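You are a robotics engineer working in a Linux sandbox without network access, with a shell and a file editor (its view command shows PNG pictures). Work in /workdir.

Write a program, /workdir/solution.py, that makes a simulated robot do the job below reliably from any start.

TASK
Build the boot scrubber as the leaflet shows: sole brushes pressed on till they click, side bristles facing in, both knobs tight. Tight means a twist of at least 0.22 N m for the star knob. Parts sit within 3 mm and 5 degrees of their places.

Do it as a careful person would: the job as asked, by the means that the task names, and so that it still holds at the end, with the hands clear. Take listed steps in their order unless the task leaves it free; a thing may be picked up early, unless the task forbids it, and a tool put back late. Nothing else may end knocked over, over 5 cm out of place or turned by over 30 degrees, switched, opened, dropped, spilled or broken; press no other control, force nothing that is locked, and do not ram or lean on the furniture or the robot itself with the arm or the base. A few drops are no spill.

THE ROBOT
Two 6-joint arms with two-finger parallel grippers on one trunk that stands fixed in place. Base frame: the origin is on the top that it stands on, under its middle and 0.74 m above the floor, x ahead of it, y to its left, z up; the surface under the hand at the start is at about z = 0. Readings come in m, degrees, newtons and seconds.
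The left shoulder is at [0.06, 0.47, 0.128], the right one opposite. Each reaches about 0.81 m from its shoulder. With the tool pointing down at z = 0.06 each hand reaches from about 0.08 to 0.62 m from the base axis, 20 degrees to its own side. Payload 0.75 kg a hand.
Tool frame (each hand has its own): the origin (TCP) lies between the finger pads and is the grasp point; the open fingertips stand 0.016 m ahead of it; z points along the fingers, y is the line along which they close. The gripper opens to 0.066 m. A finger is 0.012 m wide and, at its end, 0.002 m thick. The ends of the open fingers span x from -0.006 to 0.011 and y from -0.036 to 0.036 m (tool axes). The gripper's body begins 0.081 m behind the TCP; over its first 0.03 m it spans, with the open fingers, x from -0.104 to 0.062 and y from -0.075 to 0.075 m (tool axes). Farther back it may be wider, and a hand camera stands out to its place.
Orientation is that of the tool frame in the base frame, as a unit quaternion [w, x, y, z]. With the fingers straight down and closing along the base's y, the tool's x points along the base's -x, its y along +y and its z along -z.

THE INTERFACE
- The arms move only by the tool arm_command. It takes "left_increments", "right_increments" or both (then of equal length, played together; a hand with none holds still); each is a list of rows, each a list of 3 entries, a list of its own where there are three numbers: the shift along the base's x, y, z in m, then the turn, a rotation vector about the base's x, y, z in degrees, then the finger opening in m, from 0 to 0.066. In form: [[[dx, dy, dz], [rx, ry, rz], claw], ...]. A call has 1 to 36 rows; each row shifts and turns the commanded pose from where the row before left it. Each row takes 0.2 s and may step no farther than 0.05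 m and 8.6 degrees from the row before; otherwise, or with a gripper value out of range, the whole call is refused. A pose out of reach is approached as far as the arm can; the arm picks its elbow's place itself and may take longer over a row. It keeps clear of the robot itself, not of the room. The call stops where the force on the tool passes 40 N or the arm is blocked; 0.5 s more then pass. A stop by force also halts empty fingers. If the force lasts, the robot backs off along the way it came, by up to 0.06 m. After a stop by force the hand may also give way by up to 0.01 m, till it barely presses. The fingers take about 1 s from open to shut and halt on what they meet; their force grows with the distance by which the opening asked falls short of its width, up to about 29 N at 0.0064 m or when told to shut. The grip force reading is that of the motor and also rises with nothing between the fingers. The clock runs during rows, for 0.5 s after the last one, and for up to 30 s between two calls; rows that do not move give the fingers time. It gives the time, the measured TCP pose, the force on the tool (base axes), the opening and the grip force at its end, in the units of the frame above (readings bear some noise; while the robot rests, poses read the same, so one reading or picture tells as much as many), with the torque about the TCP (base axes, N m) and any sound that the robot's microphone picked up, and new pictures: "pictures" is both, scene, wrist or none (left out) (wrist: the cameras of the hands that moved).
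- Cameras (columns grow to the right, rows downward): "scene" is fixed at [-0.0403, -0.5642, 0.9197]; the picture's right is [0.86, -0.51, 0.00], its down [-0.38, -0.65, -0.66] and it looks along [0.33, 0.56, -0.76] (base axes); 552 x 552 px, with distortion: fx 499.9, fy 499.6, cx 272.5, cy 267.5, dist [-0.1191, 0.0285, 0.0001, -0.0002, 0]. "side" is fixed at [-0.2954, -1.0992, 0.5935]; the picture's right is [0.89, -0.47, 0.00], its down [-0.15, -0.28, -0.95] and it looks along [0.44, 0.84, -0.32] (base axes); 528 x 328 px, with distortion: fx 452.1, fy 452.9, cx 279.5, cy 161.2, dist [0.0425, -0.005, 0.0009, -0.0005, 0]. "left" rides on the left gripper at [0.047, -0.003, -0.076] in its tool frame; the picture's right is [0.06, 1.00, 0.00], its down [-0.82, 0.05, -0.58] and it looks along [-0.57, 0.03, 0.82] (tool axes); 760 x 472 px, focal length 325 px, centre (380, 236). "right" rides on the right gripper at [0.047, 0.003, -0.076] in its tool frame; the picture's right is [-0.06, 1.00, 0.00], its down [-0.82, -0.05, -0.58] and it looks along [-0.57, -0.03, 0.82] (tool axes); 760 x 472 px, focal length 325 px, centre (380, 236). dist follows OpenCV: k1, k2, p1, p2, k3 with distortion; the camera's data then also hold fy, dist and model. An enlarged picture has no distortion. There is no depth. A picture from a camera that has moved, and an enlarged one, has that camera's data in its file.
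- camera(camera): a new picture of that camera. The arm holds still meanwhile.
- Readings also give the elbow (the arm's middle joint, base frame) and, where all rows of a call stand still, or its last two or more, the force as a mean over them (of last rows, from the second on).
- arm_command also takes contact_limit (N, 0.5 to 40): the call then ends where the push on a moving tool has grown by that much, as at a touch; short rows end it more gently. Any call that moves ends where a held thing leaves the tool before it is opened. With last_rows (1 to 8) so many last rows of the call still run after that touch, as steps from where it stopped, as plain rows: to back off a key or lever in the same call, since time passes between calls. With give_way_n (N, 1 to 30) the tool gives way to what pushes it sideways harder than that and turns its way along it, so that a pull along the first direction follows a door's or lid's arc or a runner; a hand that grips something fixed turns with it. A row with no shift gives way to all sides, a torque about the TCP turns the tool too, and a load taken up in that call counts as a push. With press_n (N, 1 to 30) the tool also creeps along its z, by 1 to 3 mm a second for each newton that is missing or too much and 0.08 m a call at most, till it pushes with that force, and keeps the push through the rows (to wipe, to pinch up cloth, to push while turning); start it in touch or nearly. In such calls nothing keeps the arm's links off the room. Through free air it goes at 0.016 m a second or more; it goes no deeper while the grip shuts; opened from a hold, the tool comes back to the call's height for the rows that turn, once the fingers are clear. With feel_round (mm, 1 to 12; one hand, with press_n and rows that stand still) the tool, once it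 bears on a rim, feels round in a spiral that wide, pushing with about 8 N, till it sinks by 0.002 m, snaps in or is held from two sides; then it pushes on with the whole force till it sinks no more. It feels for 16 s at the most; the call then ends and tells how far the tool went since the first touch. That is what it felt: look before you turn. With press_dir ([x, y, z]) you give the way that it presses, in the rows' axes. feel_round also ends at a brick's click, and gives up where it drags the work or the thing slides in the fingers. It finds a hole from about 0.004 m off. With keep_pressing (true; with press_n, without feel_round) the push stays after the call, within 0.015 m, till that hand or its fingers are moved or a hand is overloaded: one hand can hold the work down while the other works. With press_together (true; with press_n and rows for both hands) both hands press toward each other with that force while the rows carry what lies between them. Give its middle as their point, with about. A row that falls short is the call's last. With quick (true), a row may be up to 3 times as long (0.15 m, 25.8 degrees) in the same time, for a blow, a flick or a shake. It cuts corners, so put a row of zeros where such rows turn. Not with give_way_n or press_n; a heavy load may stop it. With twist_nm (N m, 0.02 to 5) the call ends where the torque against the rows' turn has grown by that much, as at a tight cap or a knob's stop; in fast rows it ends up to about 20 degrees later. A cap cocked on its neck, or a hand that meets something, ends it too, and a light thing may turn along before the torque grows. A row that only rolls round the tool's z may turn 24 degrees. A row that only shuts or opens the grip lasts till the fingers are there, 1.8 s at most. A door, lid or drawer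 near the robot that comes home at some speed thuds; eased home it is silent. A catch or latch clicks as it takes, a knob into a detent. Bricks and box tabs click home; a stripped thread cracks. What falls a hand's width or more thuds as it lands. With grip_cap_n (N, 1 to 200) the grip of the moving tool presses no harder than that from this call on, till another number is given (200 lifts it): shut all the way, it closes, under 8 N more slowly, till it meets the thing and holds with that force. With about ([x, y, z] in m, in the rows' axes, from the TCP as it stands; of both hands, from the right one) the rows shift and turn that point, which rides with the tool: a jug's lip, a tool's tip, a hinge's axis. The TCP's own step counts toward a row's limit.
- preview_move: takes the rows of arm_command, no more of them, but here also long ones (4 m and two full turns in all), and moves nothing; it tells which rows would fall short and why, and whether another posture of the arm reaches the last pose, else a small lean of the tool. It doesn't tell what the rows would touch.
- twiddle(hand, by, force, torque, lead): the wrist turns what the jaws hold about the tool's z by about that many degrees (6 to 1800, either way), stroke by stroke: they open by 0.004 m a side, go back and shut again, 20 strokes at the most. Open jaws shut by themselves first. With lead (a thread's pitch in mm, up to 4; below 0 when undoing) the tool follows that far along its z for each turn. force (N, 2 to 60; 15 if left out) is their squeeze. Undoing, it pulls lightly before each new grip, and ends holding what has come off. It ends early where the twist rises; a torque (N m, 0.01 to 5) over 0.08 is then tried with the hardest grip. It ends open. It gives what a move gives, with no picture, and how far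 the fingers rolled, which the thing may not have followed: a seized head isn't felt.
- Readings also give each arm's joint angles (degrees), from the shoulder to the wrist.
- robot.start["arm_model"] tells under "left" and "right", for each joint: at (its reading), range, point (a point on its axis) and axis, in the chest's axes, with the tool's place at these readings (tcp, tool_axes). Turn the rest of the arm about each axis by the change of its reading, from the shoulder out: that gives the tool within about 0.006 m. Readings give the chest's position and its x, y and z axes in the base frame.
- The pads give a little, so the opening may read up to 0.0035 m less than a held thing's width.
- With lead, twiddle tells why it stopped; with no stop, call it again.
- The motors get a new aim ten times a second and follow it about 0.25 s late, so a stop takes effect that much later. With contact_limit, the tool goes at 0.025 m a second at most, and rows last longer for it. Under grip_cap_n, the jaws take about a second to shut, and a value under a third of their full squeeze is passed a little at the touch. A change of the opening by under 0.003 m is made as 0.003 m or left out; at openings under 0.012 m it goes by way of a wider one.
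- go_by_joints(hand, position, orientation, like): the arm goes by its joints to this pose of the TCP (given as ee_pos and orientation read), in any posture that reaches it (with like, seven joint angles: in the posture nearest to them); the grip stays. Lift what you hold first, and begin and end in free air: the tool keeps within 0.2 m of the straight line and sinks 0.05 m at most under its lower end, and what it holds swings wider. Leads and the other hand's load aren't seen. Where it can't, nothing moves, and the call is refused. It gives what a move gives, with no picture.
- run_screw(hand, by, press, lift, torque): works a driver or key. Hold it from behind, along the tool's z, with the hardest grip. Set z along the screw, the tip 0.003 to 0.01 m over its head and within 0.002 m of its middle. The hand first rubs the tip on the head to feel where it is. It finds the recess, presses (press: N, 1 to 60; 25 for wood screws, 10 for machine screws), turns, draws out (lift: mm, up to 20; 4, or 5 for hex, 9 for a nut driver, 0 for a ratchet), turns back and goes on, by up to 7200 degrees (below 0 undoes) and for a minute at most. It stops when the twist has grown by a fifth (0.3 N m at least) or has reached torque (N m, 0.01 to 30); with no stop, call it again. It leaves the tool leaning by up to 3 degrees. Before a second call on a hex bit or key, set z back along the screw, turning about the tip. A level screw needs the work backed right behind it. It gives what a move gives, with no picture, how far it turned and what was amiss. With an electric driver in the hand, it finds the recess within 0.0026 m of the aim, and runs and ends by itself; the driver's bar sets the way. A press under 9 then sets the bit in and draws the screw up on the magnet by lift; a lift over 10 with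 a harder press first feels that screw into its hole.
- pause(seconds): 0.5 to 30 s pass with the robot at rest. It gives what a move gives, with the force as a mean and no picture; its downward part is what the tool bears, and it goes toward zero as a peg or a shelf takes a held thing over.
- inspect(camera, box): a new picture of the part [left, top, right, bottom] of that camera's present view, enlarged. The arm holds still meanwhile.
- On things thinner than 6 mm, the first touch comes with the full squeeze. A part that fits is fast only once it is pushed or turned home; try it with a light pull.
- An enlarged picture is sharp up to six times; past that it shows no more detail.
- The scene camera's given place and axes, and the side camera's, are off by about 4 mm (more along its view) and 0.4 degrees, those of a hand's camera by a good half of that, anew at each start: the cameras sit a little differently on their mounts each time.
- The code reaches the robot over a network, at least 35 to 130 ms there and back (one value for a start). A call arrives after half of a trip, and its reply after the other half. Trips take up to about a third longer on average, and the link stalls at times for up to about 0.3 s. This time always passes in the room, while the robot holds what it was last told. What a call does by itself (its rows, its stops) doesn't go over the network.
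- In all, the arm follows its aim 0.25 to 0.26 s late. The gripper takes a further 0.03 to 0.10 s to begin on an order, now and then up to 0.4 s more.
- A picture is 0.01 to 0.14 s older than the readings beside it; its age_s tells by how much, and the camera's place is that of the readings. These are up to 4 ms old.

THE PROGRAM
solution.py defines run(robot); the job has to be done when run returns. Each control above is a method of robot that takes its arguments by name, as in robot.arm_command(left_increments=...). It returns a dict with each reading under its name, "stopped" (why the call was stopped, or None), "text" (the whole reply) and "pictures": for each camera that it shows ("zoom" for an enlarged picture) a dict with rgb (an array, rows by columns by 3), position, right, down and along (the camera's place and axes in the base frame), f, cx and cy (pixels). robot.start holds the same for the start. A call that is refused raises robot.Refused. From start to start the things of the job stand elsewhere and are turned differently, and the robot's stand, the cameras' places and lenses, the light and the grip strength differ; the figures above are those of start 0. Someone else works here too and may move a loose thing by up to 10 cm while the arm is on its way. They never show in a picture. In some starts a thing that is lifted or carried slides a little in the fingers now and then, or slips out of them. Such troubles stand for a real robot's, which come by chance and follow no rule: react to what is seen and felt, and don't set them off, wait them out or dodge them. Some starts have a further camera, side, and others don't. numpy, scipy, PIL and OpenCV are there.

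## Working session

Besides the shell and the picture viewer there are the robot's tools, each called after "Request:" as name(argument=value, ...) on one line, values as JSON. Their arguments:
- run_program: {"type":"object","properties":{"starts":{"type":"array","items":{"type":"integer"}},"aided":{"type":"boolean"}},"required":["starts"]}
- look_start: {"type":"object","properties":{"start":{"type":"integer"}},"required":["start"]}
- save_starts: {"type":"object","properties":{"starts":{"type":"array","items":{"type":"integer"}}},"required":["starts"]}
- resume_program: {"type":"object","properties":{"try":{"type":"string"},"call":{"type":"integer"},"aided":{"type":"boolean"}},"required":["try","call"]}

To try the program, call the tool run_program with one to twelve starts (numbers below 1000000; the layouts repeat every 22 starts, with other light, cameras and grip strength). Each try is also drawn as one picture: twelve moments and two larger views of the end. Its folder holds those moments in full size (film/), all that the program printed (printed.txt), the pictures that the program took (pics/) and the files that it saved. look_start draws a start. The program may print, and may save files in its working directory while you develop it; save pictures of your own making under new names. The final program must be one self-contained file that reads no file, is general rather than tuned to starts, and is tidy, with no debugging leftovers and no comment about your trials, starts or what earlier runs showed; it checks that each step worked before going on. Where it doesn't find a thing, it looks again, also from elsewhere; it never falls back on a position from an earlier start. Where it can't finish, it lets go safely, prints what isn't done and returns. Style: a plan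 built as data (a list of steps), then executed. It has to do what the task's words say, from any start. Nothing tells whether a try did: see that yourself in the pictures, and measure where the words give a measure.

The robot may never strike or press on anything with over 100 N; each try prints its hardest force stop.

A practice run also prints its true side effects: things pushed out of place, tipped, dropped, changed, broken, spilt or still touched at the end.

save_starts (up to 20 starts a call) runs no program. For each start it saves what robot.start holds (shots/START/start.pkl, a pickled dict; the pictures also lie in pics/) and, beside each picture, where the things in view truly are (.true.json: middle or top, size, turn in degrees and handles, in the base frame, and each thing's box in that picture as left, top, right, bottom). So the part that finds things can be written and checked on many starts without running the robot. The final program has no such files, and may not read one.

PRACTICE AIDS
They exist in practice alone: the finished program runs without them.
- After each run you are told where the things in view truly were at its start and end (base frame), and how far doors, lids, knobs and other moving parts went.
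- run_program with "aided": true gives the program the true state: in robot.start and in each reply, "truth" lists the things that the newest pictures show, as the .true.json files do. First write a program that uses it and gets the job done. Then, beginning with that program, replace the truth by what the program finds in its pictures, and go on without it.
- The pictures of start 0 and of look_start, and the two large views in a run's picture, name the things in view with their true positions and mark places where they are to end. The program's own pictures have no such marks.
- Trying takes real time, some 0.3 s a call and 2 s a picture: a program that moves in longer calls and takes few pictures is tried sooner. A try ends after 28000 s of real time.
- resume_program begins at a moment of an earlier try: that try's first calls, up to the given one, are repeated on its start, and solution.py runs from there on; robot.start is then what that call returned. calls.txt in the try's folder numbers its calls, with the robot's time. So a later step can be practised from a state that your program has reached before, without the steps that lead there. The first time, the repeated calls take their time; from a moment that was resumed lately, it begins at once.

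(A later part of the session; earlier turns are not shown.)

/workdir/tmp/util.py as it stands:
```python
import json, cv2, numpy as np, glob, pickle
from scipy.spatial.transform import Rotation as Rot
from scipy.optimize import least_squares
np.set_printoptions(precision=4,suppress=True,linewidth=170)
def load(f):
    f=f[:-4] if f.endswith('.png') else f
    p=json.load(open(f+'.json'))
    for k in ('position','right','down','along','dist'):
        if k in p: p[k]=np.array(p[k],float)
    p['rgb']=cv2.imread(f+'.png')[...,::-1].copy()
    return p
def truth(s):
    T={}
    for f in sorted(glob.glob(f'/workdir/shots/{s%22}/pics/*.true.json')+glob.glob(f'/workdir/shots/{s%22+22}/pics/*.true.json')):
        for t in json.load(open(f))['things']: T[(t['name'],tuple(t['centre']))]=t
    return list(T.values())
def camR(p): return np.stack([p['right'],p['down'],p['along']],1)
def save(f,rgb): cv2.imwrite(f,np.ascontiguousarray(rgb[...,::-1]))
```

```bash
cd /workdir/runs; grep -v cand 009_start3/dbg.txt | cut -c1-150; for s in 0 10 17; do echo; grep -E "seek|scene|real" 009_start$s/dbg.txt | cut -c1-130; done
```

```text
2:0 seek frame <285.9 110.5 3.3|y2.0 t0.5>
4:7 sight right 0.836 [-10.4 -1.87 -0.48 6.46 16.2 6.24]
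6:11 sight right 0.848 [-1.79 1.31 -0.35 0.75 10.1 7.33]
8:16 sight right 0.822 [-0.42 0.79 -0.25 0.82 -2.50 0.72]
10:21 sight right 0.719 [-1.09 0.33 1.13 1.25 0.04 2.13]
13:31 sight left 0.787 [2.51 3.53 -2.66 4.09 -16.7 6.70]
15:36 sight left 0.789 [2.33 -0.76 -0.35 3.64 0.64 0.12]
17:40 sight left 0.84 [-0.13 0.39 0.10 -2.95 -3.01 -3.85]
20:53 sight left 0.802 [0.43 -0.12 0.39 -0.26 -1.35 -2.18]
22:57 sight left 0.838 [0.12 -0.37 -0.04 0.60 -2.06 -0.64]
24:64 sight left 0.814 [0.21 -0.55 0.31 -0.86 -0.44 -0.84]
26:70 scene 0.709 0.713 [-1.51 -5.34 3.82 -3.25 4.88 6.66]
39:95 seek yellow sole brush <314.6 289.8 9.4|y178.4 t4.4>
39:95 seek side brush <339.1 -125.9 34.0|y-168.1 t0.5>
39:95 seek side brush <357.4 -212.0 33.7|y-168.0 t0.2>
39:95 seek black sole brush <376.7 483.8 23.4|y-127.0 t93.2>
39:95 seek black sole brush <331.9 391.8 27.5|y-22.7 t89.8>
39:95 seek star knob <489.6 385.0 12.7|y171.5 t65.2>
39:95 seek star knob <471.7 334.3 11.3|y133.3 t1.7>
39:95 seek board <356.6 347.8 2.1|y177.9 t0.0>
39:95 seek mud bar <462.6 132.9 11.9|y15.8 t0.8>
39:95 [array([ 0.01, -0.12, -0.32,  1.22,  0.66,  0.1 ]), array([ 0.4 ,  0.05, -0.19, -1.  ,  0.8 ,  0.46])]
43:119 seek yellow sole brush <315.8 287.6 4.3|y178.4 t2.4>
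47:132 seek side brush <338.4 -125.7 34.2|y-167.9 t0.1>
53:155 seek side brush <356.8 -211.6 34.0|y-167.8 t0.1>
60:185 seek black sole brush <378.3 480.2 23.8|y-126.8 t94.1>
64:194 seek black sole brush <308.2 331.7 25.4|y157.4 t86.6>
68:202 seek star knob <491.3 383.0 13.0|y179.2 t65.8>
72:210 seek star knob <473.7 330.6 52.7|y-46.2 t176.3>
76:219 seek mud bar None
76:219 real 171 cpu 35.7

2:0 seek frame <293.3 105.5 3.8|y-1.4 t0.3>
26:70 scene 0.866 0.866 [-5.82 1.67 1.57 -1.33 1.93 -6.33]
39:95 seek yellow sole brush <362.7 481.0 17.2|y173.8 t91.6>
39:95 seek side brush <321.4 -122.7 32.7|y178.1 t5.0>
39:95 seek side brush <184.2 -183.4 34.1|y16.2 t0.7>
39:95 seek black sole brush <287.1 420.8 6.5|y176.1 t4.7>
39:95 seek black sole brush <282.1 356.5 6.9|y175.9 t4.3>
39:95 seek star knob <548.7 397.2 1.0|y110.6 t1.5>
39:95 seek star knob <274.9 294.3 8.1|y96.7 t1.5>
39:95 seek board <323.0 348.4 1.4|y175.8 t0.3>
39:95 seek mud bar None
43:122 seek yellow sole brush <366.4 479.2 17.3|y174.1 t91.2>
47:135 seek side brush <320.9 -122.3 33.3|y178.4 t5.0>
53:159 seek side brush <185.2 -183.9 34.8|y16.1 t1.0>
59:177 seek black sole brush <289.0 414.9 0.3|y176.4 t3.7>
63:186 seek black sole brush <285.2 348.1 0.2|y176.2 t3.9>
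67:194 seek star knob <549.4 390.7 -2.2|y109.8 t2.1>
71:203 seek star knob <275.1 290.4 5.6|y95.6 t5.6>
71:203 real 162 cpu 32.6

2:0 seek frame <274.3 114.1 -1.1|y-3.0 t0.3>
26:70 scene 0.715 0.719 [6.18 -2.19 0.29 4.30 4.47 -4.24]
39:95 seek yellow sole brush <293.5 287.6 10.0|y179.5 t1.0>
39:95 seek side brush <464.2 -153.9 22.2|y-115.8 t1.6>
39:95 seek side brush <164.5 -144.5 29.5|y32.0 t4.0>
39:95 seek black sole brush <300.8 491.9 19.8|y53.9 t90.3>
39:95 seek black sole brush <294.8 361.3 0.5|y-179.9 t6.2>
39:95 seek star knob <427.4 509.8 -3.4|y97.0 t0.3>
39:95 seek star knob <506.9 375.0 27.1|y-64.0 t179.6>
39:95 seek board <272.8 -188.0 1.1|y-102.8 t0.5>
39:95 seek mud bar <482.1 69.5 7.9|y-178.9 t1.4>
43:121 seek yellow sole brush <294.3 287.1 -0.8|y179.9 t1.8>
43:121 real 113 cpu 28.7

2:0 seek frame <265.9 106.1 -3.1|y-179.6 t0.4>
28:76 scene 0.733 0.731 [2.58 3.77 -0.51 -3.18 -10.0 7.03]
41:102 seek yellow sole brush <311.6 491.5 11.6|y-168.7 t92.7>
41:102 seek side brush <264.7 -217.7 31.2|y-167.0 t3.0>
41:102 seek side brush <448.0 -110.1 23.2|y69.5 t0.6>
41:102 seek black sole brush <294.1 416.0 1.0|y-174.7 t4.2>
41:102 seek black sole brush <336.0 315.3 21.7|y-156.2 t93.7>
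41:102 seek star knob <501.7 433.3 24.2|y-58.4 t179.2>
41:102 seek star knob <488.5 275.7 8.3|y-120.6 t62.9>
41:102 seek board <340.9 351.2 -3.5|y-174.9 t0.5>
41:102 seek mud bar <449.0 130.5 6.5|y0.6 t0.6>
46:133 seek yellow sole brush <312.7 493.4 12.3|y-168.8 t92.1>
50:144 seek side brush <263.7 -215.8 31.9|y-167.1 t0.8>
56:164 seek side brush <447.0 -109.7 24.1|y69.4 t0.3>
61:179 seek black sole brush <296.8 412.7 -4.1|y-174.8 t1.8>
65:187 seek black sole brush <336.0 315.6 21.8|y-156.1 t93.2>
69:196 seek star knob <502.4 432.3 23.3|y-58.0 t179.4>
73:204 seek star knob <495.9 291.6 39.2|y-61.1 t177.3>
77:213 seek mud bar None
77:213 real 167 cpu 34.6
```

```bash
cd /workdir/runs; ls 009_start*/s*.jpg | tr '\n' ' '; python3 - <<'E'
import cv2,numpy as np
fs=['009_start0/s059_black.jpg','009_start3/s072_star .jpg','009_start17/s073_star .jpg','009_start10/s043_yello.jpg']
cv2.imwrite('/workdir/tmp/m1.png',np.vstack([cv2.resize(np.hstack([i[:270,220:540],i[:270,980:1300]]),None,fx=1.4,fy=1.4) for i in map(cv2.imread,fs)]))
E
grep -A14 "^68:" 009_start3/dbg.txt | grep "^72" | cut -c1-120; grep "^76" 009_start3/dbg.txt | cut -c1-120
```

```text
009_start0/s043_yello.jpg 009_start0/s047_side .jpg 009_start0/s053_side .jpg 009_start0/s059_black.jpg 009_start0/s063_black.jpg 009_start0/s067_star .jpg 009_start0/s071_star .jpg 009_start10/s043_yello.jpg 009_start17/s046_yello.jpg 009_start17/s050_side .jpg 009_start17/s056_side .jpg 009_start17/s061_black.jpg 009_start17/s065_black.jpg 009_start17/s069_star .jpg 009_start17/s073_star .jpg 009_start3/s043_yello.jpg 009_start3/s047_side .jpg 009_start3/s053_side .jpg 009_start3/s060_black.jpg 009_start3/s064_black.jpg 009_start3/s068_star .jpg 009_start3/s072_star .jpg 72:210   cand star knob 60 <471.8 333.1 6.8|y134.4 t6.6>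 0.791 0.935 2 1.02
72:210   cand star knob 60 <473.7 330.6 52.7|y-46.2 t176.3> 0.769 0.936 1.96 1.1
72:210   cand star knob 360 <483.2 318.9 16.1|y-45.3 t48.6> 0.405 0.864 1.99 0.969
72:210   cand star knob 360 <490.1 334.4 14.3|y25.7 t52.4> 0.282 0.854 1.92 0.968
72:210   cand star knob 360 <460.2 336.8 14.6|y156.6 t64.9> 0.21 0.886 1.92 0.922
72:210 seek star knob <473.7 330.6 52.7|y-46.2 t176.3>
76:219   cand mud bar in its holder 360 <460.8 131.0 3.3|y-164.4 t2.5> 0.335 0.939 1.54 -0.12
76:219   cand mud bar in its holder 360 <460.8 130.1 0.1|y17.3 t0.2> 0.186 0.938 1.56 -0.122
76:219 seek mud bar None
76:219 real 171 cpu 35.7
```

View /workdir/tmp/m1.png

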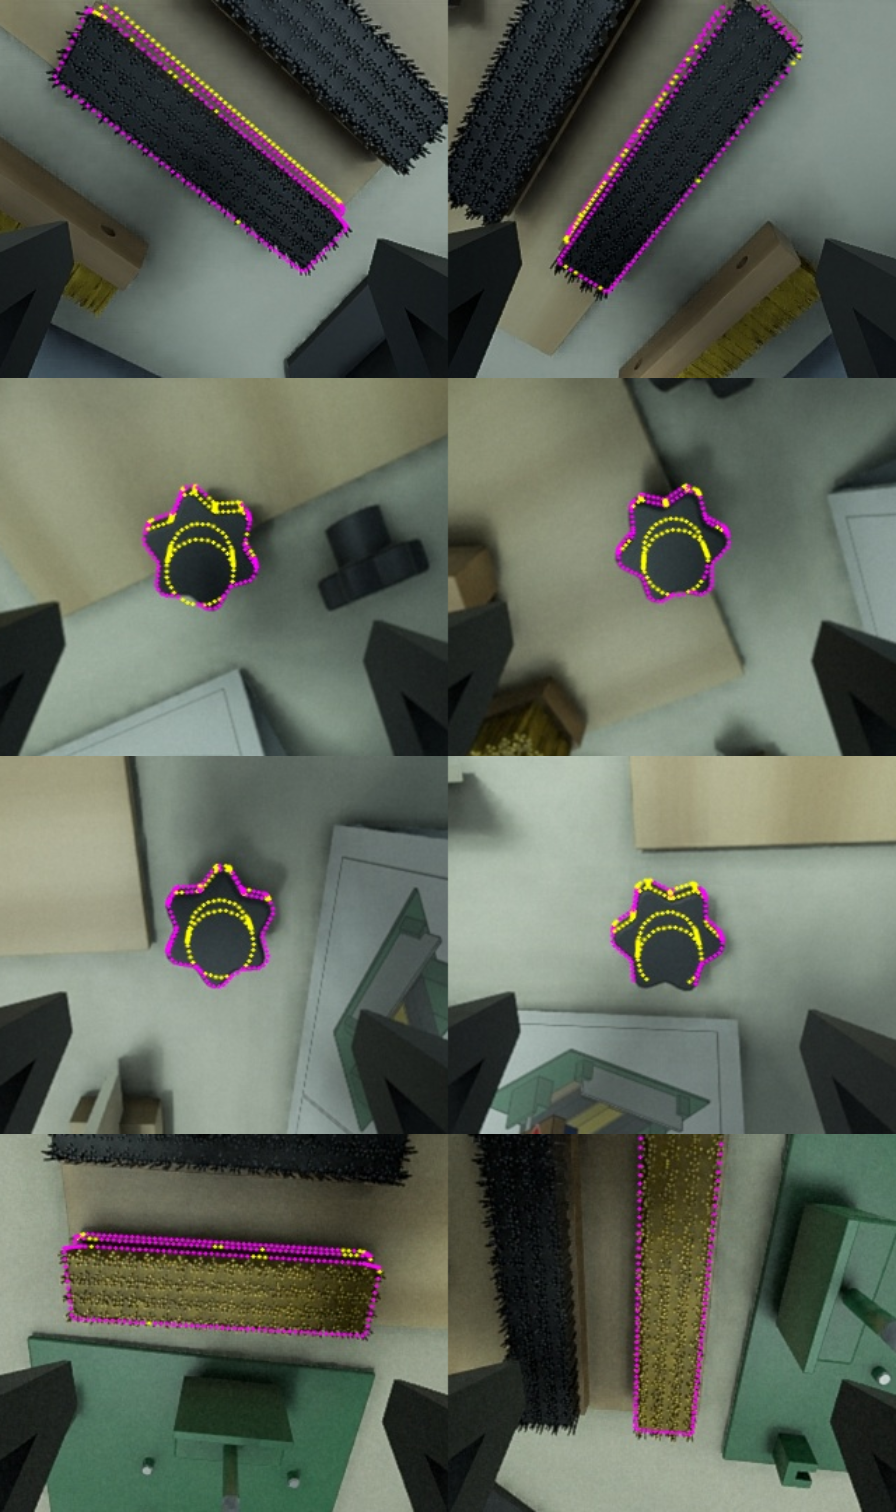

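```bash
cd /workdir; wc -l src/*.py tmp/dev.py tmp/lib.py; cat src/a_geom.py src/b_vision.py
```

```text
   65 src/a_geom.py
  378 src/b_vision.py
  121 src/c_parts.py
   73 src/d_kin.py
  146 src/e_arm.py
  251 src/f_bench.py
   60 tmp/dev.py
   33 tmp/lib.py
 1127 total
import copy
import functools
import itertools

import cv2
import numpy as np
from scipy.optimize import least_squares
from scipy.spatial.transform import Rotation

MM = 0.001
X, Y, Z = np.eye(3)


# ---------------------------------------------------------------- poses (4 x 4 matrices)

def pose(position=(0, 0, 0), rotation=None):
    out = np.eye(4)
    out[:3, 3] = position
    if rotation is not None:
        out[:3, :3] = rotation
    return out


def shift(x=0.0, y=0.0, z=0.0):
    return pose((x, y, z))


def turn(axis, degrees):
    return pose(rotation=cv2.Rodrigues(np.asarray(axis, float) * np.radians(degrees))[0])


def inv(t):
    return pose(-t[:3, :3].T @ t[:3, 3], t[:3, :3].T)


def carry(t, points):
    return np.asarray(points) @ t[:3, :3].T + t[:3, 3]


def unit(v):
    return v / (np.linalg.norm(v, axis=-1, keepdims=True) + 1e-12)


def rotvec(rotation):
    return Rotation.from_matrix(rotation).as_rotvec()


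def nudged(t, step):
    """The pose shifted by step[:3] and turned about its own origin by step[3:], in the outer axes."""
    return pose(t[:3, 3] + step[:3], cv2.Rodrigues(np.array(step[3:6], float))[0] @ t[:3, :3])


def offset(a, b):
    """The step that takes pose b to pose a."""
    return np.r_[a[:3, 3] - b[:3, 3], rotvec(a[:3, :3] @ b[:3, :3].T)]


def apart(a, b):
    """Distance in m and angle in degrees between two poses."""
    step = offset(a, b)
    return np.linalg.norm(step[:3]), np.degrees(np.linalg.norm(step[3:]))


def heading(v):
    return np.degrees(np.arctan2(v[1], v[0]))


# ---------------------------------------------------------------- shapes

GREEN, WOOD, YELLOW, BLUE, BLACK, STEEL, HOLE = range(7)
NOTHING = -1
FUZZY = 0.5 * MM


class Solid:
    """A convex prism or stump between two level outlines, given in mm; ragged is how far its edges stray."""

    def __init__(self, foot, top, zs, paint, smooth=False, ragged=0.2):
        n = len(foot)
        foot, top = (np.c_[outline, np.full(n, z)] * MM for outline, z in zip((foot, top), zs))
        sides = unit(np.cross(np.roll(foot, -1, 0) - foot, top - foot))
        self.normals = np.vstack([sides, -Z, Z])
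        self.levels = np.r_[(sides * foot).sum(1), -foot[0, 2], top[0, 2]]
        self.corners, self.paint, self.ragged = np.vstack([foot, top]), paint, ragged * MM
        self.edges, self.quads = [], []
        for i in range(1, n - 1, 2):
            fan = [0, i, i + 1, (i + 2) % n]
            self.quads += [(foot[fan], -Z), (top[fan], Z)]
        for i in range(n):
            j = (i + 1) % n
            self.quads.append((np.array([foot[i], foot[j], top[j], top[i]]), sides[i]))
            self.edges += [(foot[i], foot[j], i, n, True), (top[i], top[j], i, n + 1, True),
                           (foot[j], top[j], i, j, not smooth)]

    def gap(self, points):
        """About how far each point lies outside; below zero inside."""
        return (points @ self.normals.T - self.levels).max(-1)

    def entry(self, eye, rays):
        """How far along each ray the solid is entered, infinite where it is missed."""
        rate = rays @ self.normals.T
        reach = (self.levels - self.normals @ eye) / np.where(np.abs(rate) < 1e-12, 1e-12, rate)
        near, far = np.where(rate < 0, reach, -np.inf).max(1), np.where(rate >= 0, reach, np.inf).min(1)
        return np.where((near < far) & (near > 0), near, np.inf)


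def oblong(xs, ys):
    (x0, x1), (y0, y1) = sorted(xs), sorted(ys)
    return [(x0, y0), (x1, y0), (x1, y1), (x0, y1)]


def block(xs, ys, zs, paint=NOTHING, top=None, **more):
    return Solid(oblong(xs, ys), oblong(*(top or (xs, ys))), zs, paint, **more)


def rod(x, y, radius, zs, paint=NOTHING, taper=1.0, sides=12, **more):
    angles = np.arange(sides) * 2 * np.pi / sides
    ring = np.c_[np.cos(angles), np.sin(angles)] * radius * 2 / (1 + np.cos(np.pi / sides))
    return Solid(ring + (x, y), ring * taper + (x, y), zs, paint, smooth=True, **more)


class Shape:
    """Solids that make up one thing."""

    def __init__(self, solids, spacing=3.0):
        self.solids, self.spacing = solids, spacing * MM
        self.corners = np.vstack([s.corners for s in solids])
        self.box = self.corners.min(0), self.corners.max(0)
        self.middle, self.radius = (self.box[0] + self.box[1]) / 2, np.linalg.norm(self.box[1] - self.box[0]) / 2 + MM

    def paint_at(self, points):
        paint = np.full(len(points), NOTHING)
        for solid in self.solids:
            paint[solid.gap(points) <= 0] = solid.paint
        return paint

    def outline(self):
        """Points along the outer edges, each with its step, its two faces' normals, sharpness, paint and raggedness."""
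        rows = []
        for solid in self.solids:
            for a, b, left, right, sharp in solid.edges:
                count = max(1, int(np.linalg.norm(b - a) / self.spacing))
                rows += [np.r_[a + share * (b - a), (b - a) / count, solid.normals[left], solid.normals[right],
                               sharp, solid.paint, solid.ragged] for share in (np.arange(count) + 0.5) / count]
        rows = np.array(rows)
        points, left, right, paint = rows[:, :3], rows[:, 6:9], rows[:, 9:12], rows[:, 13]
        on_left, on_right, beyond = (self.paint_at(points + 0.1 * MM * unit(way))
                                     for way in (left - right, right - left, left + right))
        flush = ((on_left == paint) | (on_right == paint)) & (beyond == NOTHING)
        rows = rows[~flush & ((on_left == NOTHING) | (on_right == NOTHING))]
        return (*np.split(rows[:, :12], 4, axis=1), rows[:, 12] > 0, rows[:, 13].astype(int), rows[:, 14])

    def skin(self):
        """Points spread over the outer faces, each with its outward normal times its area, and its paint."""
        quads = [(quad, normal, np.linalg.norm(np.cross(quad[2] - quad[0], quad[3] - quad[1])) / 2, solid.paint)
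                 for solid in self.solids for quad, normal in solid.quads]
        spacing, rows = np.sqrt(sum(quad[2] for quad in quads) / 260), []
        for (a, b, c, d), normal, area, paint in quads:
            across, up = (max(1, round(np.linalg.norm(v) / spacing)) for v in (b - a, d - a))
            rows += [np.r_[(1 - v) * (a + u * (b - a)) + v * (d + u * (c - d)), normal * area / across / up, paint]
                     for u in (np.arange(across) + 0.5) / across for v in (np.arange(up) + 0.5) / up]
        rows = np.array(rows)
        rows = rows[self.paint_at(rows[:, :3] + 0.3 * MM * unit(rows[:, 3:6])) == NOTHING]
        return rows[:, :3], rows[:, 3:6], rows[:, 6].astype(int)

    def probes(self):
        """Points all over the faces, edges included, to try for collisions."""
        points = []
        for (a, b, c, d), _ in (quad for solid in self.solids for quad in solid.quads):
            u, v = np.meshgrid(*(np.linspace(0, 1, int(np.linalg.norm(side) / (3 * self.spacing)) + 2) for side in (b - a, d - a)))
            u, v = u.reshape(-1, 1), v.reshape(-1, 1)
            points.append((1 - v) * (a + u * (b - a)) + v * (d + u * (c - d)))
        return np.unique(np.vstack(points).round(4), axis=0)

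    def gap(self, place, points, far=0.03):
        """About the least distance of these points from the shape at this pose, far at the most."""
        local = carry(inv(place), points)
        local = local[((local > self.box[0] - far) & (local < self.box[1] + far)).all(1)]
        return min(far, *(solid.gap(local).min() for solid in self.solids)) if len(local) else far


def cast(things, eye, rays):
    """Depth and paint of the first of the (shape, pose) pairs that each ray meets."""
    depth, paint = np.full(len(rays), np.inf), np.full(len(rays), NOTHING)
    for shape, place in things:
        own_eye, own_rays = carry(inv(place), eye), rays @ place[:3, :3]
        near = np.flatnonzero(np.linalg.norm(np.cross(unit(own_rays), shape.middle - own_eye), axis=1) < shape.radius)
        for solid in shape.solids if len(near) else ():
            hit = solid.entry(own_eye, own_rays[near])
            paint[near[hit < depth[near]]] = solid.paint
            depth[near] = np.minimum(depth[near], hit)
    return depth, paint


# ---------------------------------------------------------------- pictures

def ramp(value, low, high):
    return np.clip((value - low) / (high - low), 0, 1)


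def table_colour(rgb):
    """The colour of the bare table top: the commonest bright, nearly grey one."""
    pixels = cv2.blur(rgb, (5, 5))[::4, ::4].reshape(-1, 3).astype(np.float32) + 4
    red, blue = np.log(pixels[:, 0] / pixels[:, 1]), np.log(pixels[:, 2] / pixels[:, 1])
    grey = pixels[(np.abs(red + 0.08) < 0.14) & (np.abs(blue + 0.08) < 0.1) & (pixels[:, 1] > 60)]
    if len(grey) < 100:
        return np.array([140.0, 153.0, 140.0])
    return np.median(grey[grey[:, 1] >= np.percentile(grey[:, 1], 40)], axis=0)


class View:
    """A picture with its camera's pose, and for each pixel how well it suits each paint."""

    def __init__(self, picture, camera, white, slack):
        self.camera, self.rgb, self.slack = camera, picture["rgb"], slack
        self.f, self.centre = picture["f"], np.array([picture["cx"], picture["cy"]]) - 0.5
        self.size = np.array(self.rgb.shape[1::-1])
        self.blind = np.zeros(self.rgb.shape[:2], np.float32)
        light = (self.rgb.astype(np.float32) + 4) / np.float32(white)
        self.tone = cv2.GaussianBlur(light, (0, 0), 0.7)
        red, green, blue = cv2.split(np.log(cv2.GaussianBlur(light, (0, 0), 1.0)))
        a, b = red - green, blue - green
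        hue, strength = np.degrees(np.arctan2(-b, a)) % 360, np.hypot(a, b)

        def hued(low, high, least):
            return ramp(hue, low - 4, low + 4) * ramp(hue, high + 4, high - 4) * ramp(strength, least / 2, least * 1.5)

        yellow = hued(70, 98, 0.32)
        self.paints = [hued(130, 188, 0.2), ramp(a - b, 0.08, 0.18) * ramp(a, -0.02, 0.03) * (1 - yellow), yellow,
                       hued(212, 275, 0.36),
                       ramp(green, -0.55, -0.8) * ramp(a - b + 0.14 * (green + 1.2), 0.03, -0.05) * ramp(strength, 0.42, 0.28),
                       ramp(a - b, 0.2, 0.08) * ramp(strength, 0.36, 0.2) * ramp(green, -1.5, -1.0), ramp(green, -0.9, -1.4)]

    def without(self, things, margin=4):
        """The same view, blind where these things are."""
        other, step = copy.copy(self), 4
        columns, rows = (np.arange(step / 2 - 0.5, size, step) for size in self.size)
        rays = self.rays(np.stack(np.meshgrid(columns, rows), -1)).reshape(-1, 3)
        hit = np.isfinite(cast(things, self.camera[:3, 3], rays)[0]).reshape(len(rows), -1)
        hit = cv2.resize(np.float32(hit), tuple(self.size.tolist()), interpolation=cv2.INTER_NEAREST)
        other.blind = np.maximum(self.blind, cv2.dilate(hit, np.ones((2 * margin + 1,) * 2)))
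        return other

    def seen_from(self, camera, slack=None):
        other = copy.copy(self)
        other.camera, other.slack = camera, slack or self.slack
        return other

    def project(self, points, camera=None):
        local = carry(inv(self.camera if camera is None else camera), points)
        return self.f * local[..., :2] / np.maximum(local[..., 2:], 1e-3) + self.centre

    def rays(self, pixels):
        flat = (np.asarray(pixels, float) - self.centre) / self.f
        return np.concatenate([flat, np.ones(flat.shape[:-1] + (1,))], -1) @ self.camera[:3, :3].T

    def on_level(self, pixels, height):
        rays, eye = self.rays(pixels), self.camera[:3, 3]
        return eye + rays * (height - eye[2]) / np.minimum(rays[..., 2:], -1e-3)

    def shows(self, pixels):
        inside = ((pixels > 2) & (pixels < self.size - 3)).all(-1)
        return inside & (pick(self.blind, pixels) < 0.5)


def pick(image, pixels, border=cv2.BORDER_REPLICATE):
    """The image's values at these pixels."""
    flat = np.asarray(pixels, np.float32).reshape(-1, 2)
    padded = np.vstack([flat, np.zeros((-len(flat) % 512 + 512, 2), np.float32)]).reshape(-1, 512, 2)
    values = cv2.remap(image, padded, None, cv2.INTER_LINEAR, borderMode=border)
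    return values.reshape((-1,) + image.shape[2:])[:len(flat)].reshape(pixels.shape[:-1] + image.shape[2:])


# ---------------------------------------------------------------- fitting shapes to pictures

class Edges:
    """The edges of a shape that a view should show, each with the likeliest edges found across it."""

    def __init__(self, view, shape, place, others=(), reach=8):
        self.view, eye = view, view.camera[:3, 3]
        points, steps, left, right, sharp, paint, ragged = shape.outline
        to_eye = carry(inv(place), eye) - points
        sees_left, sees_right = (left * to_eye).sum(1) > 0, (right * to_eye).sum(1) > 0
        depth, pixels = (carry(place, points) - eye) @ view.camera[:3, 2], view.project(carry(place, points))
        along = view.project(carry(place, points + steps)) - pixels
        outward = view.project(carry(place, points + 0.5 * MM * unit(left + right))) - pixels
        normals = unit(along) @ [[0, 1], [-1, 0]]
        normals *= np.sign((outward * normals).sum(1))[:, None]
        index = np.flatnonzero(((sees_left ^ sees_right) | (sees_left & sees_right & sharp)) & (depth > 0.01) &
                               view.shows(pixels + 3 * normals) & view.shows(pixels - 3 * normals))
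        rays = view.rays(np.vstack([pixels[index] + side * normals[index] for side in (0, -1, 1)]))
        sight, seen = (v.reshape(3, -1) for v in cast([(shape, place), *others], eye, rays))
        keep = (sight[0] > depth[index] - 0.5 * MM) & (seen[1] == paint[index])
        keep &= (ragged[index] < FUZZY) | (seen[1] != seen[2])
        self.index, self.inner, self.outer = index[keep], seen[1][keep], seen[2][keep]
        self.points, self.pixels, self.normals = points[self.index], pixels[self.index], normals[self.index]
        self.fuzzy = (ragged[self.index] >= FUZZY) & (self.inner != BLACK)
        self.ragged = (ragged * view.f / depth)[self.index]
        self.share = np.minimum(1.0, np.linalg.norm(along[self.index], axis=1) / 6)
        self.search(reach)

    def search(self, reach, most=3, band=4):
        view, count = self.view, len(self.index)
        self.found, self.score = np.zeros((count, most)), np.zeros((count, most))
        if not count:
            return
        places = np.arange(-reach - band, reach + band + 1)
        lines = self.pixels[:, None] + places[:, None] * self.normals[:, None]
        side = (self.normals @ [[0, 1], [-1, 0]])[:, None]
        tone = sum(pick(view.tone, lines + k * side) for k in (-2, -1, 0, 1, 2)) / 5
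        suits = np.zeros(lines.shape[:2])
        for paint in np.unique(self.inner):
            own = self.inner == paint
            suits[own] = sum(pick(view.paints[paint], lines[own] + k * side[own]) for k in (-3, 0, 3)) / 3
        fading = np.maximum(-np.gradient(cv2.GaussianBlur(suits, (7, 1), 1.5), axis=1), 0)
        slope = np.where(self.fuzzy[:, None], fading, np.linalg.norm(np.gradient(tone, axis=1), axis=2))
        contrast = slope / np.where(self.fuzzy[:, None], 1.0, tone.mean(2) + 0.25)
        total, k = np.cumsum(suits, axis=1), np.arange(band + 1, len(places) - band)
        inside, outside = (total[:, k - 2] - total[:, k - band - 1]) / (band - 1), (total[:, k + band] - total[:, k + 1]) / (band - 1)
        alike = (self.inner == self.outer)[:, None]
        gate = np.where(alike, 0.5 * np.minimum(inside, outside), np.maximum(inside - outside, 0.25 * inside))
        peak = (slope[:, k] >= slope[:, k - 1]) & (slope[:, k] > slope[:, k + 1])
        score = peak * gate * ramp(contrast[:, k], 0.015, 0.09) * view.shows(lines[:, k])
        bend = slope[:, k - 1] - 2 * slope[:, k] + slope[:, k + 1]
        exact = places[k] + (slope[:, k - 1] - slope[:, k + 1]) / (2 * np.minimum(bend, -1e-9)) * peak
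        best = np.argsort(-score, axis=1)[:, :most]
        self.found, self.score = np.take_along_axis(exact, best, 1), np.take_along_axis(score, best, 1)

    def moved(self, place, camera=None):
        """How far each edge point has moved across its edge, in pixels, with the thing and camera at these poses."""
        return ((self.view.project(carry(place, self.points), camera) - self.pixels) * self.normals).sum(1)

    def slopes(self, place, camera):
        """How those distances grow with small steps of the thing (six columns) and of the camera (six more)."""
        points = carry(place, self.points)
        local = carry(inv(camera), points)
        flat = (self.normals * local[:, :2]).sum(1) / local[:, 2]
        way = (np.c_[self.normals, -flat] * self.view.f / local[:, 2:]) @ camera[:3, :3].T
        return np.c_[way, np.cross(points - place[:3, 3], way), -way, -np.cross(points - camera[:3, 3], way)]

    def pull(self, moved, blur):
        """Each point's distance from the edge that it probably belongs to, its weight, and how well it matches."""
        spread = np.hypot(blur, self.ragged)[:, None]
        gap = self.found - moved[:, None]
        like = self.score * np.exp(-0.5 * (gap / spread) ** 2)
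        match = like.sum(1)
        return (like * gap).sum(1) / (match + 1e-9), self.share * match / (match + 0.1) / spread[:, 0] ** 2, match


class Fit:
    """The pose of a shape that best suits some views, each of whose cameras may be off by its slack.

    doubt: how far the guess may be off, in mm and degrees, along the given axes; reaches: how far to look for edges, in mm.
    """

    def __init__(self, shape, guess, views, doubt, others=(), reaches=(10, 5, 2.5, 1.2), axes=np.eye(4)):
        self.place, self.cameras = guess, [v.camera for v in views]
        firmness = np.diag(np.concatenate([spread(*doubt)] + [spread(*v.slack) for v in views]) ** -2)
        both = np.kron(np.eye(2), axes[:3, :3])
        firmness[:6, :6] = both @ firmness[:6, :6] @ both.T
        for reach in reaches:
            spans = [int(np.clip(reach * MM * v.f / np.linalg.norm(c[:3, 3] - guess[:3, 3]), 3, 40))
                     for v, c in zip(views, self.cameras)]
            self.edges = [Edges(v.seen_from(c), shape, self.place, others, span) for v, c, span in zip(views, self.cameras, spans)]
            for blur in np.geomspace(0.5, 0.125, 5):
                away = np.concatenate([offset(self.place, guess)] + [offset(c, v.camera) for c, v in zip(self.cameras, views)])
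                normal, drive, matches = firmness.copy(), -firmness @ away, []
                for k, (edges, camera) in enumerate(zip(self.edges, self.cameras)):
                    gap, weight, match = edges.pull(edges.moved(self.place, camera), max(blur * spans[k], 0.6))
                    weight = weight * np.where((edges.inner == edges.outer) & (reach > 6), 0.1, 1.0)
                    slopes, own = edges.slopes(self.place, camera), np.r_[0:6, 6 * k + 6:6 * k + 12]
                    normal[np.ix_(own, own)] += slopes.T @ (weight[:, None] * slopes)
                    drive[own] += slopes.T @ (weight * gap)
                    matches.append(ramp(match, 0.03, 0.4))
                step = np.linalg.solve(normal, drive).reshape(-1, 6)
                self.place = nudged(self.place, step[0])
                self.cameras = [nudged(c, s) for c, s in zip(self.cameras, step[1:])]
        self.covariance = np.linalg.inv(normal)[:6, :6]
        shares = [e.share * (e.inner != e.outer) for e in self.edges]
        self.qualities = [share @ match / (share.sum() + 5) for share, match in zip(shares, matches)]
        self.quality = np.concatenate(shares) @ np.concatenate(matches) / (np.concatenate(shares).sum() + 5)


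def spread(mm, degrees):
    """Six standard deviations from one or three in mm and one or three in degrees."""
    return np.r_[np.broadcast_to(mm, 3) * MM, np.radians(np.broadcast_to(degrees, 3))]


def cover(shape, poses, spots, views, halo=None):
    """For each pose shifted by each spot, the area that the views show in the shape's own paints, less that in others.

    With a halo (a distance), a paint counts for less where there is more of it around.
    """
    scores, (points, areas, paints) = np.zeros((len(poses), len(spots))), shape.skin
    for view in views:
        to_eye = view.camera[:3, 3] - spots - poses[0][:3, 3]
        local_spots, proofs = np.float32(carry(inv(view.camera), spots)), {}
        for paint in set(paints):
            proof = np.minimum(2 * view.paints[paint] - 1, {WOOD: 1 if halo else 0.1, STEEL: 0.1, HOLE: 0}.get(paint, 1))
            if halo and paint != STEEL:
                width = int(2 * halo * view.f / np.linalg.norm(to_eye, axis=1).mean()) * 2 + 1
                proof -= 0.9 * cv2.blur(view.paints[paint] * (1 - view.blind), (width, width)) * view.paints[paint]
            proofs[paint] = proof * (1 - view.blind)
        for k, place in enumerate(poses):
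            facing = unit(to_eye) @ (areas @ place[:3, :3].T).T
            for paint, proof in proofs.items():
                own = (paints == paint) & (facing.max(0) > 0)
                local = local_spots[:, None] + np.float32(carry(place, points[own]) @ view.camera[:3, :3])
                pixels = view.f * local[..., :2] / np.maximum(local[..., 2:], 1e-3) + np.float32(view.centre)
                scores[k] += (pick(proof, pixels, cv2.BORDER_CONSTANT) * np.maximum(facing[:, own], 0)).sum(1)
    return scores


def grid(xs, ys, step):
    x, y = np.meshgrid(*(np.arange(low, high + step / 2, step) for low, high in (xs, ys)))
    return np.c_[x.ravel(), y.ravel(), np.zeros(x.size)]


def sharpen(shape, place, views, step, halo=None):
    """The pose nearby, on the same level, that covers the shape's paints best."""
    for size, degrees in ((step / 2, 4.0), (step / 5, 1.5)):
        poses = [nudged(place, np.radians([0, 0, 0, 0, 0, k * degrees])) for k in range(-2, 3)]
        spots = grid((-2 * size, 2 * size), (-2 * size, 2 * size), size)
        scores = cover(shape, poses, spots, views, halo) * (1 - 0.002 * np.linalg.norm(spots, axis=1) / size)
        k, i = np.unravel_index(scores.argmax(), scores.shape)
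        place = pose(spots[i]) @ poses[k]
    return place


def agreement(shape, place, views, paint, others=()):
    """Of the shape's area in this paint: the share that the views bear out, and the share that they can see."""
    points, areas, paints = shape.skin
    points, areas = carry(place, points[paints == paint]), areas[paints == paint] @ place[:3, :3].T
    right = seen = whole = 0.0
    for view in views:
        eye, pixels = view.camera[:3, 3], view.project(points)
        facing = np.maximum((areas * unit(eye - points)).sum(1), 0) * (cast([(shape, place)], eye, points - eye)[0] > 0.995)
        shown = facing * view.shows(pixels) * (cast(others, eye, points - eye)[0] > 1)
        right, seen, whole = right + shown @ pick(view.paints[paint], pixels), seen + shown.sum(), max(whole, facing.sum())
    return right / (seen + 1e-9), seen / (whole + 1e-9)
```

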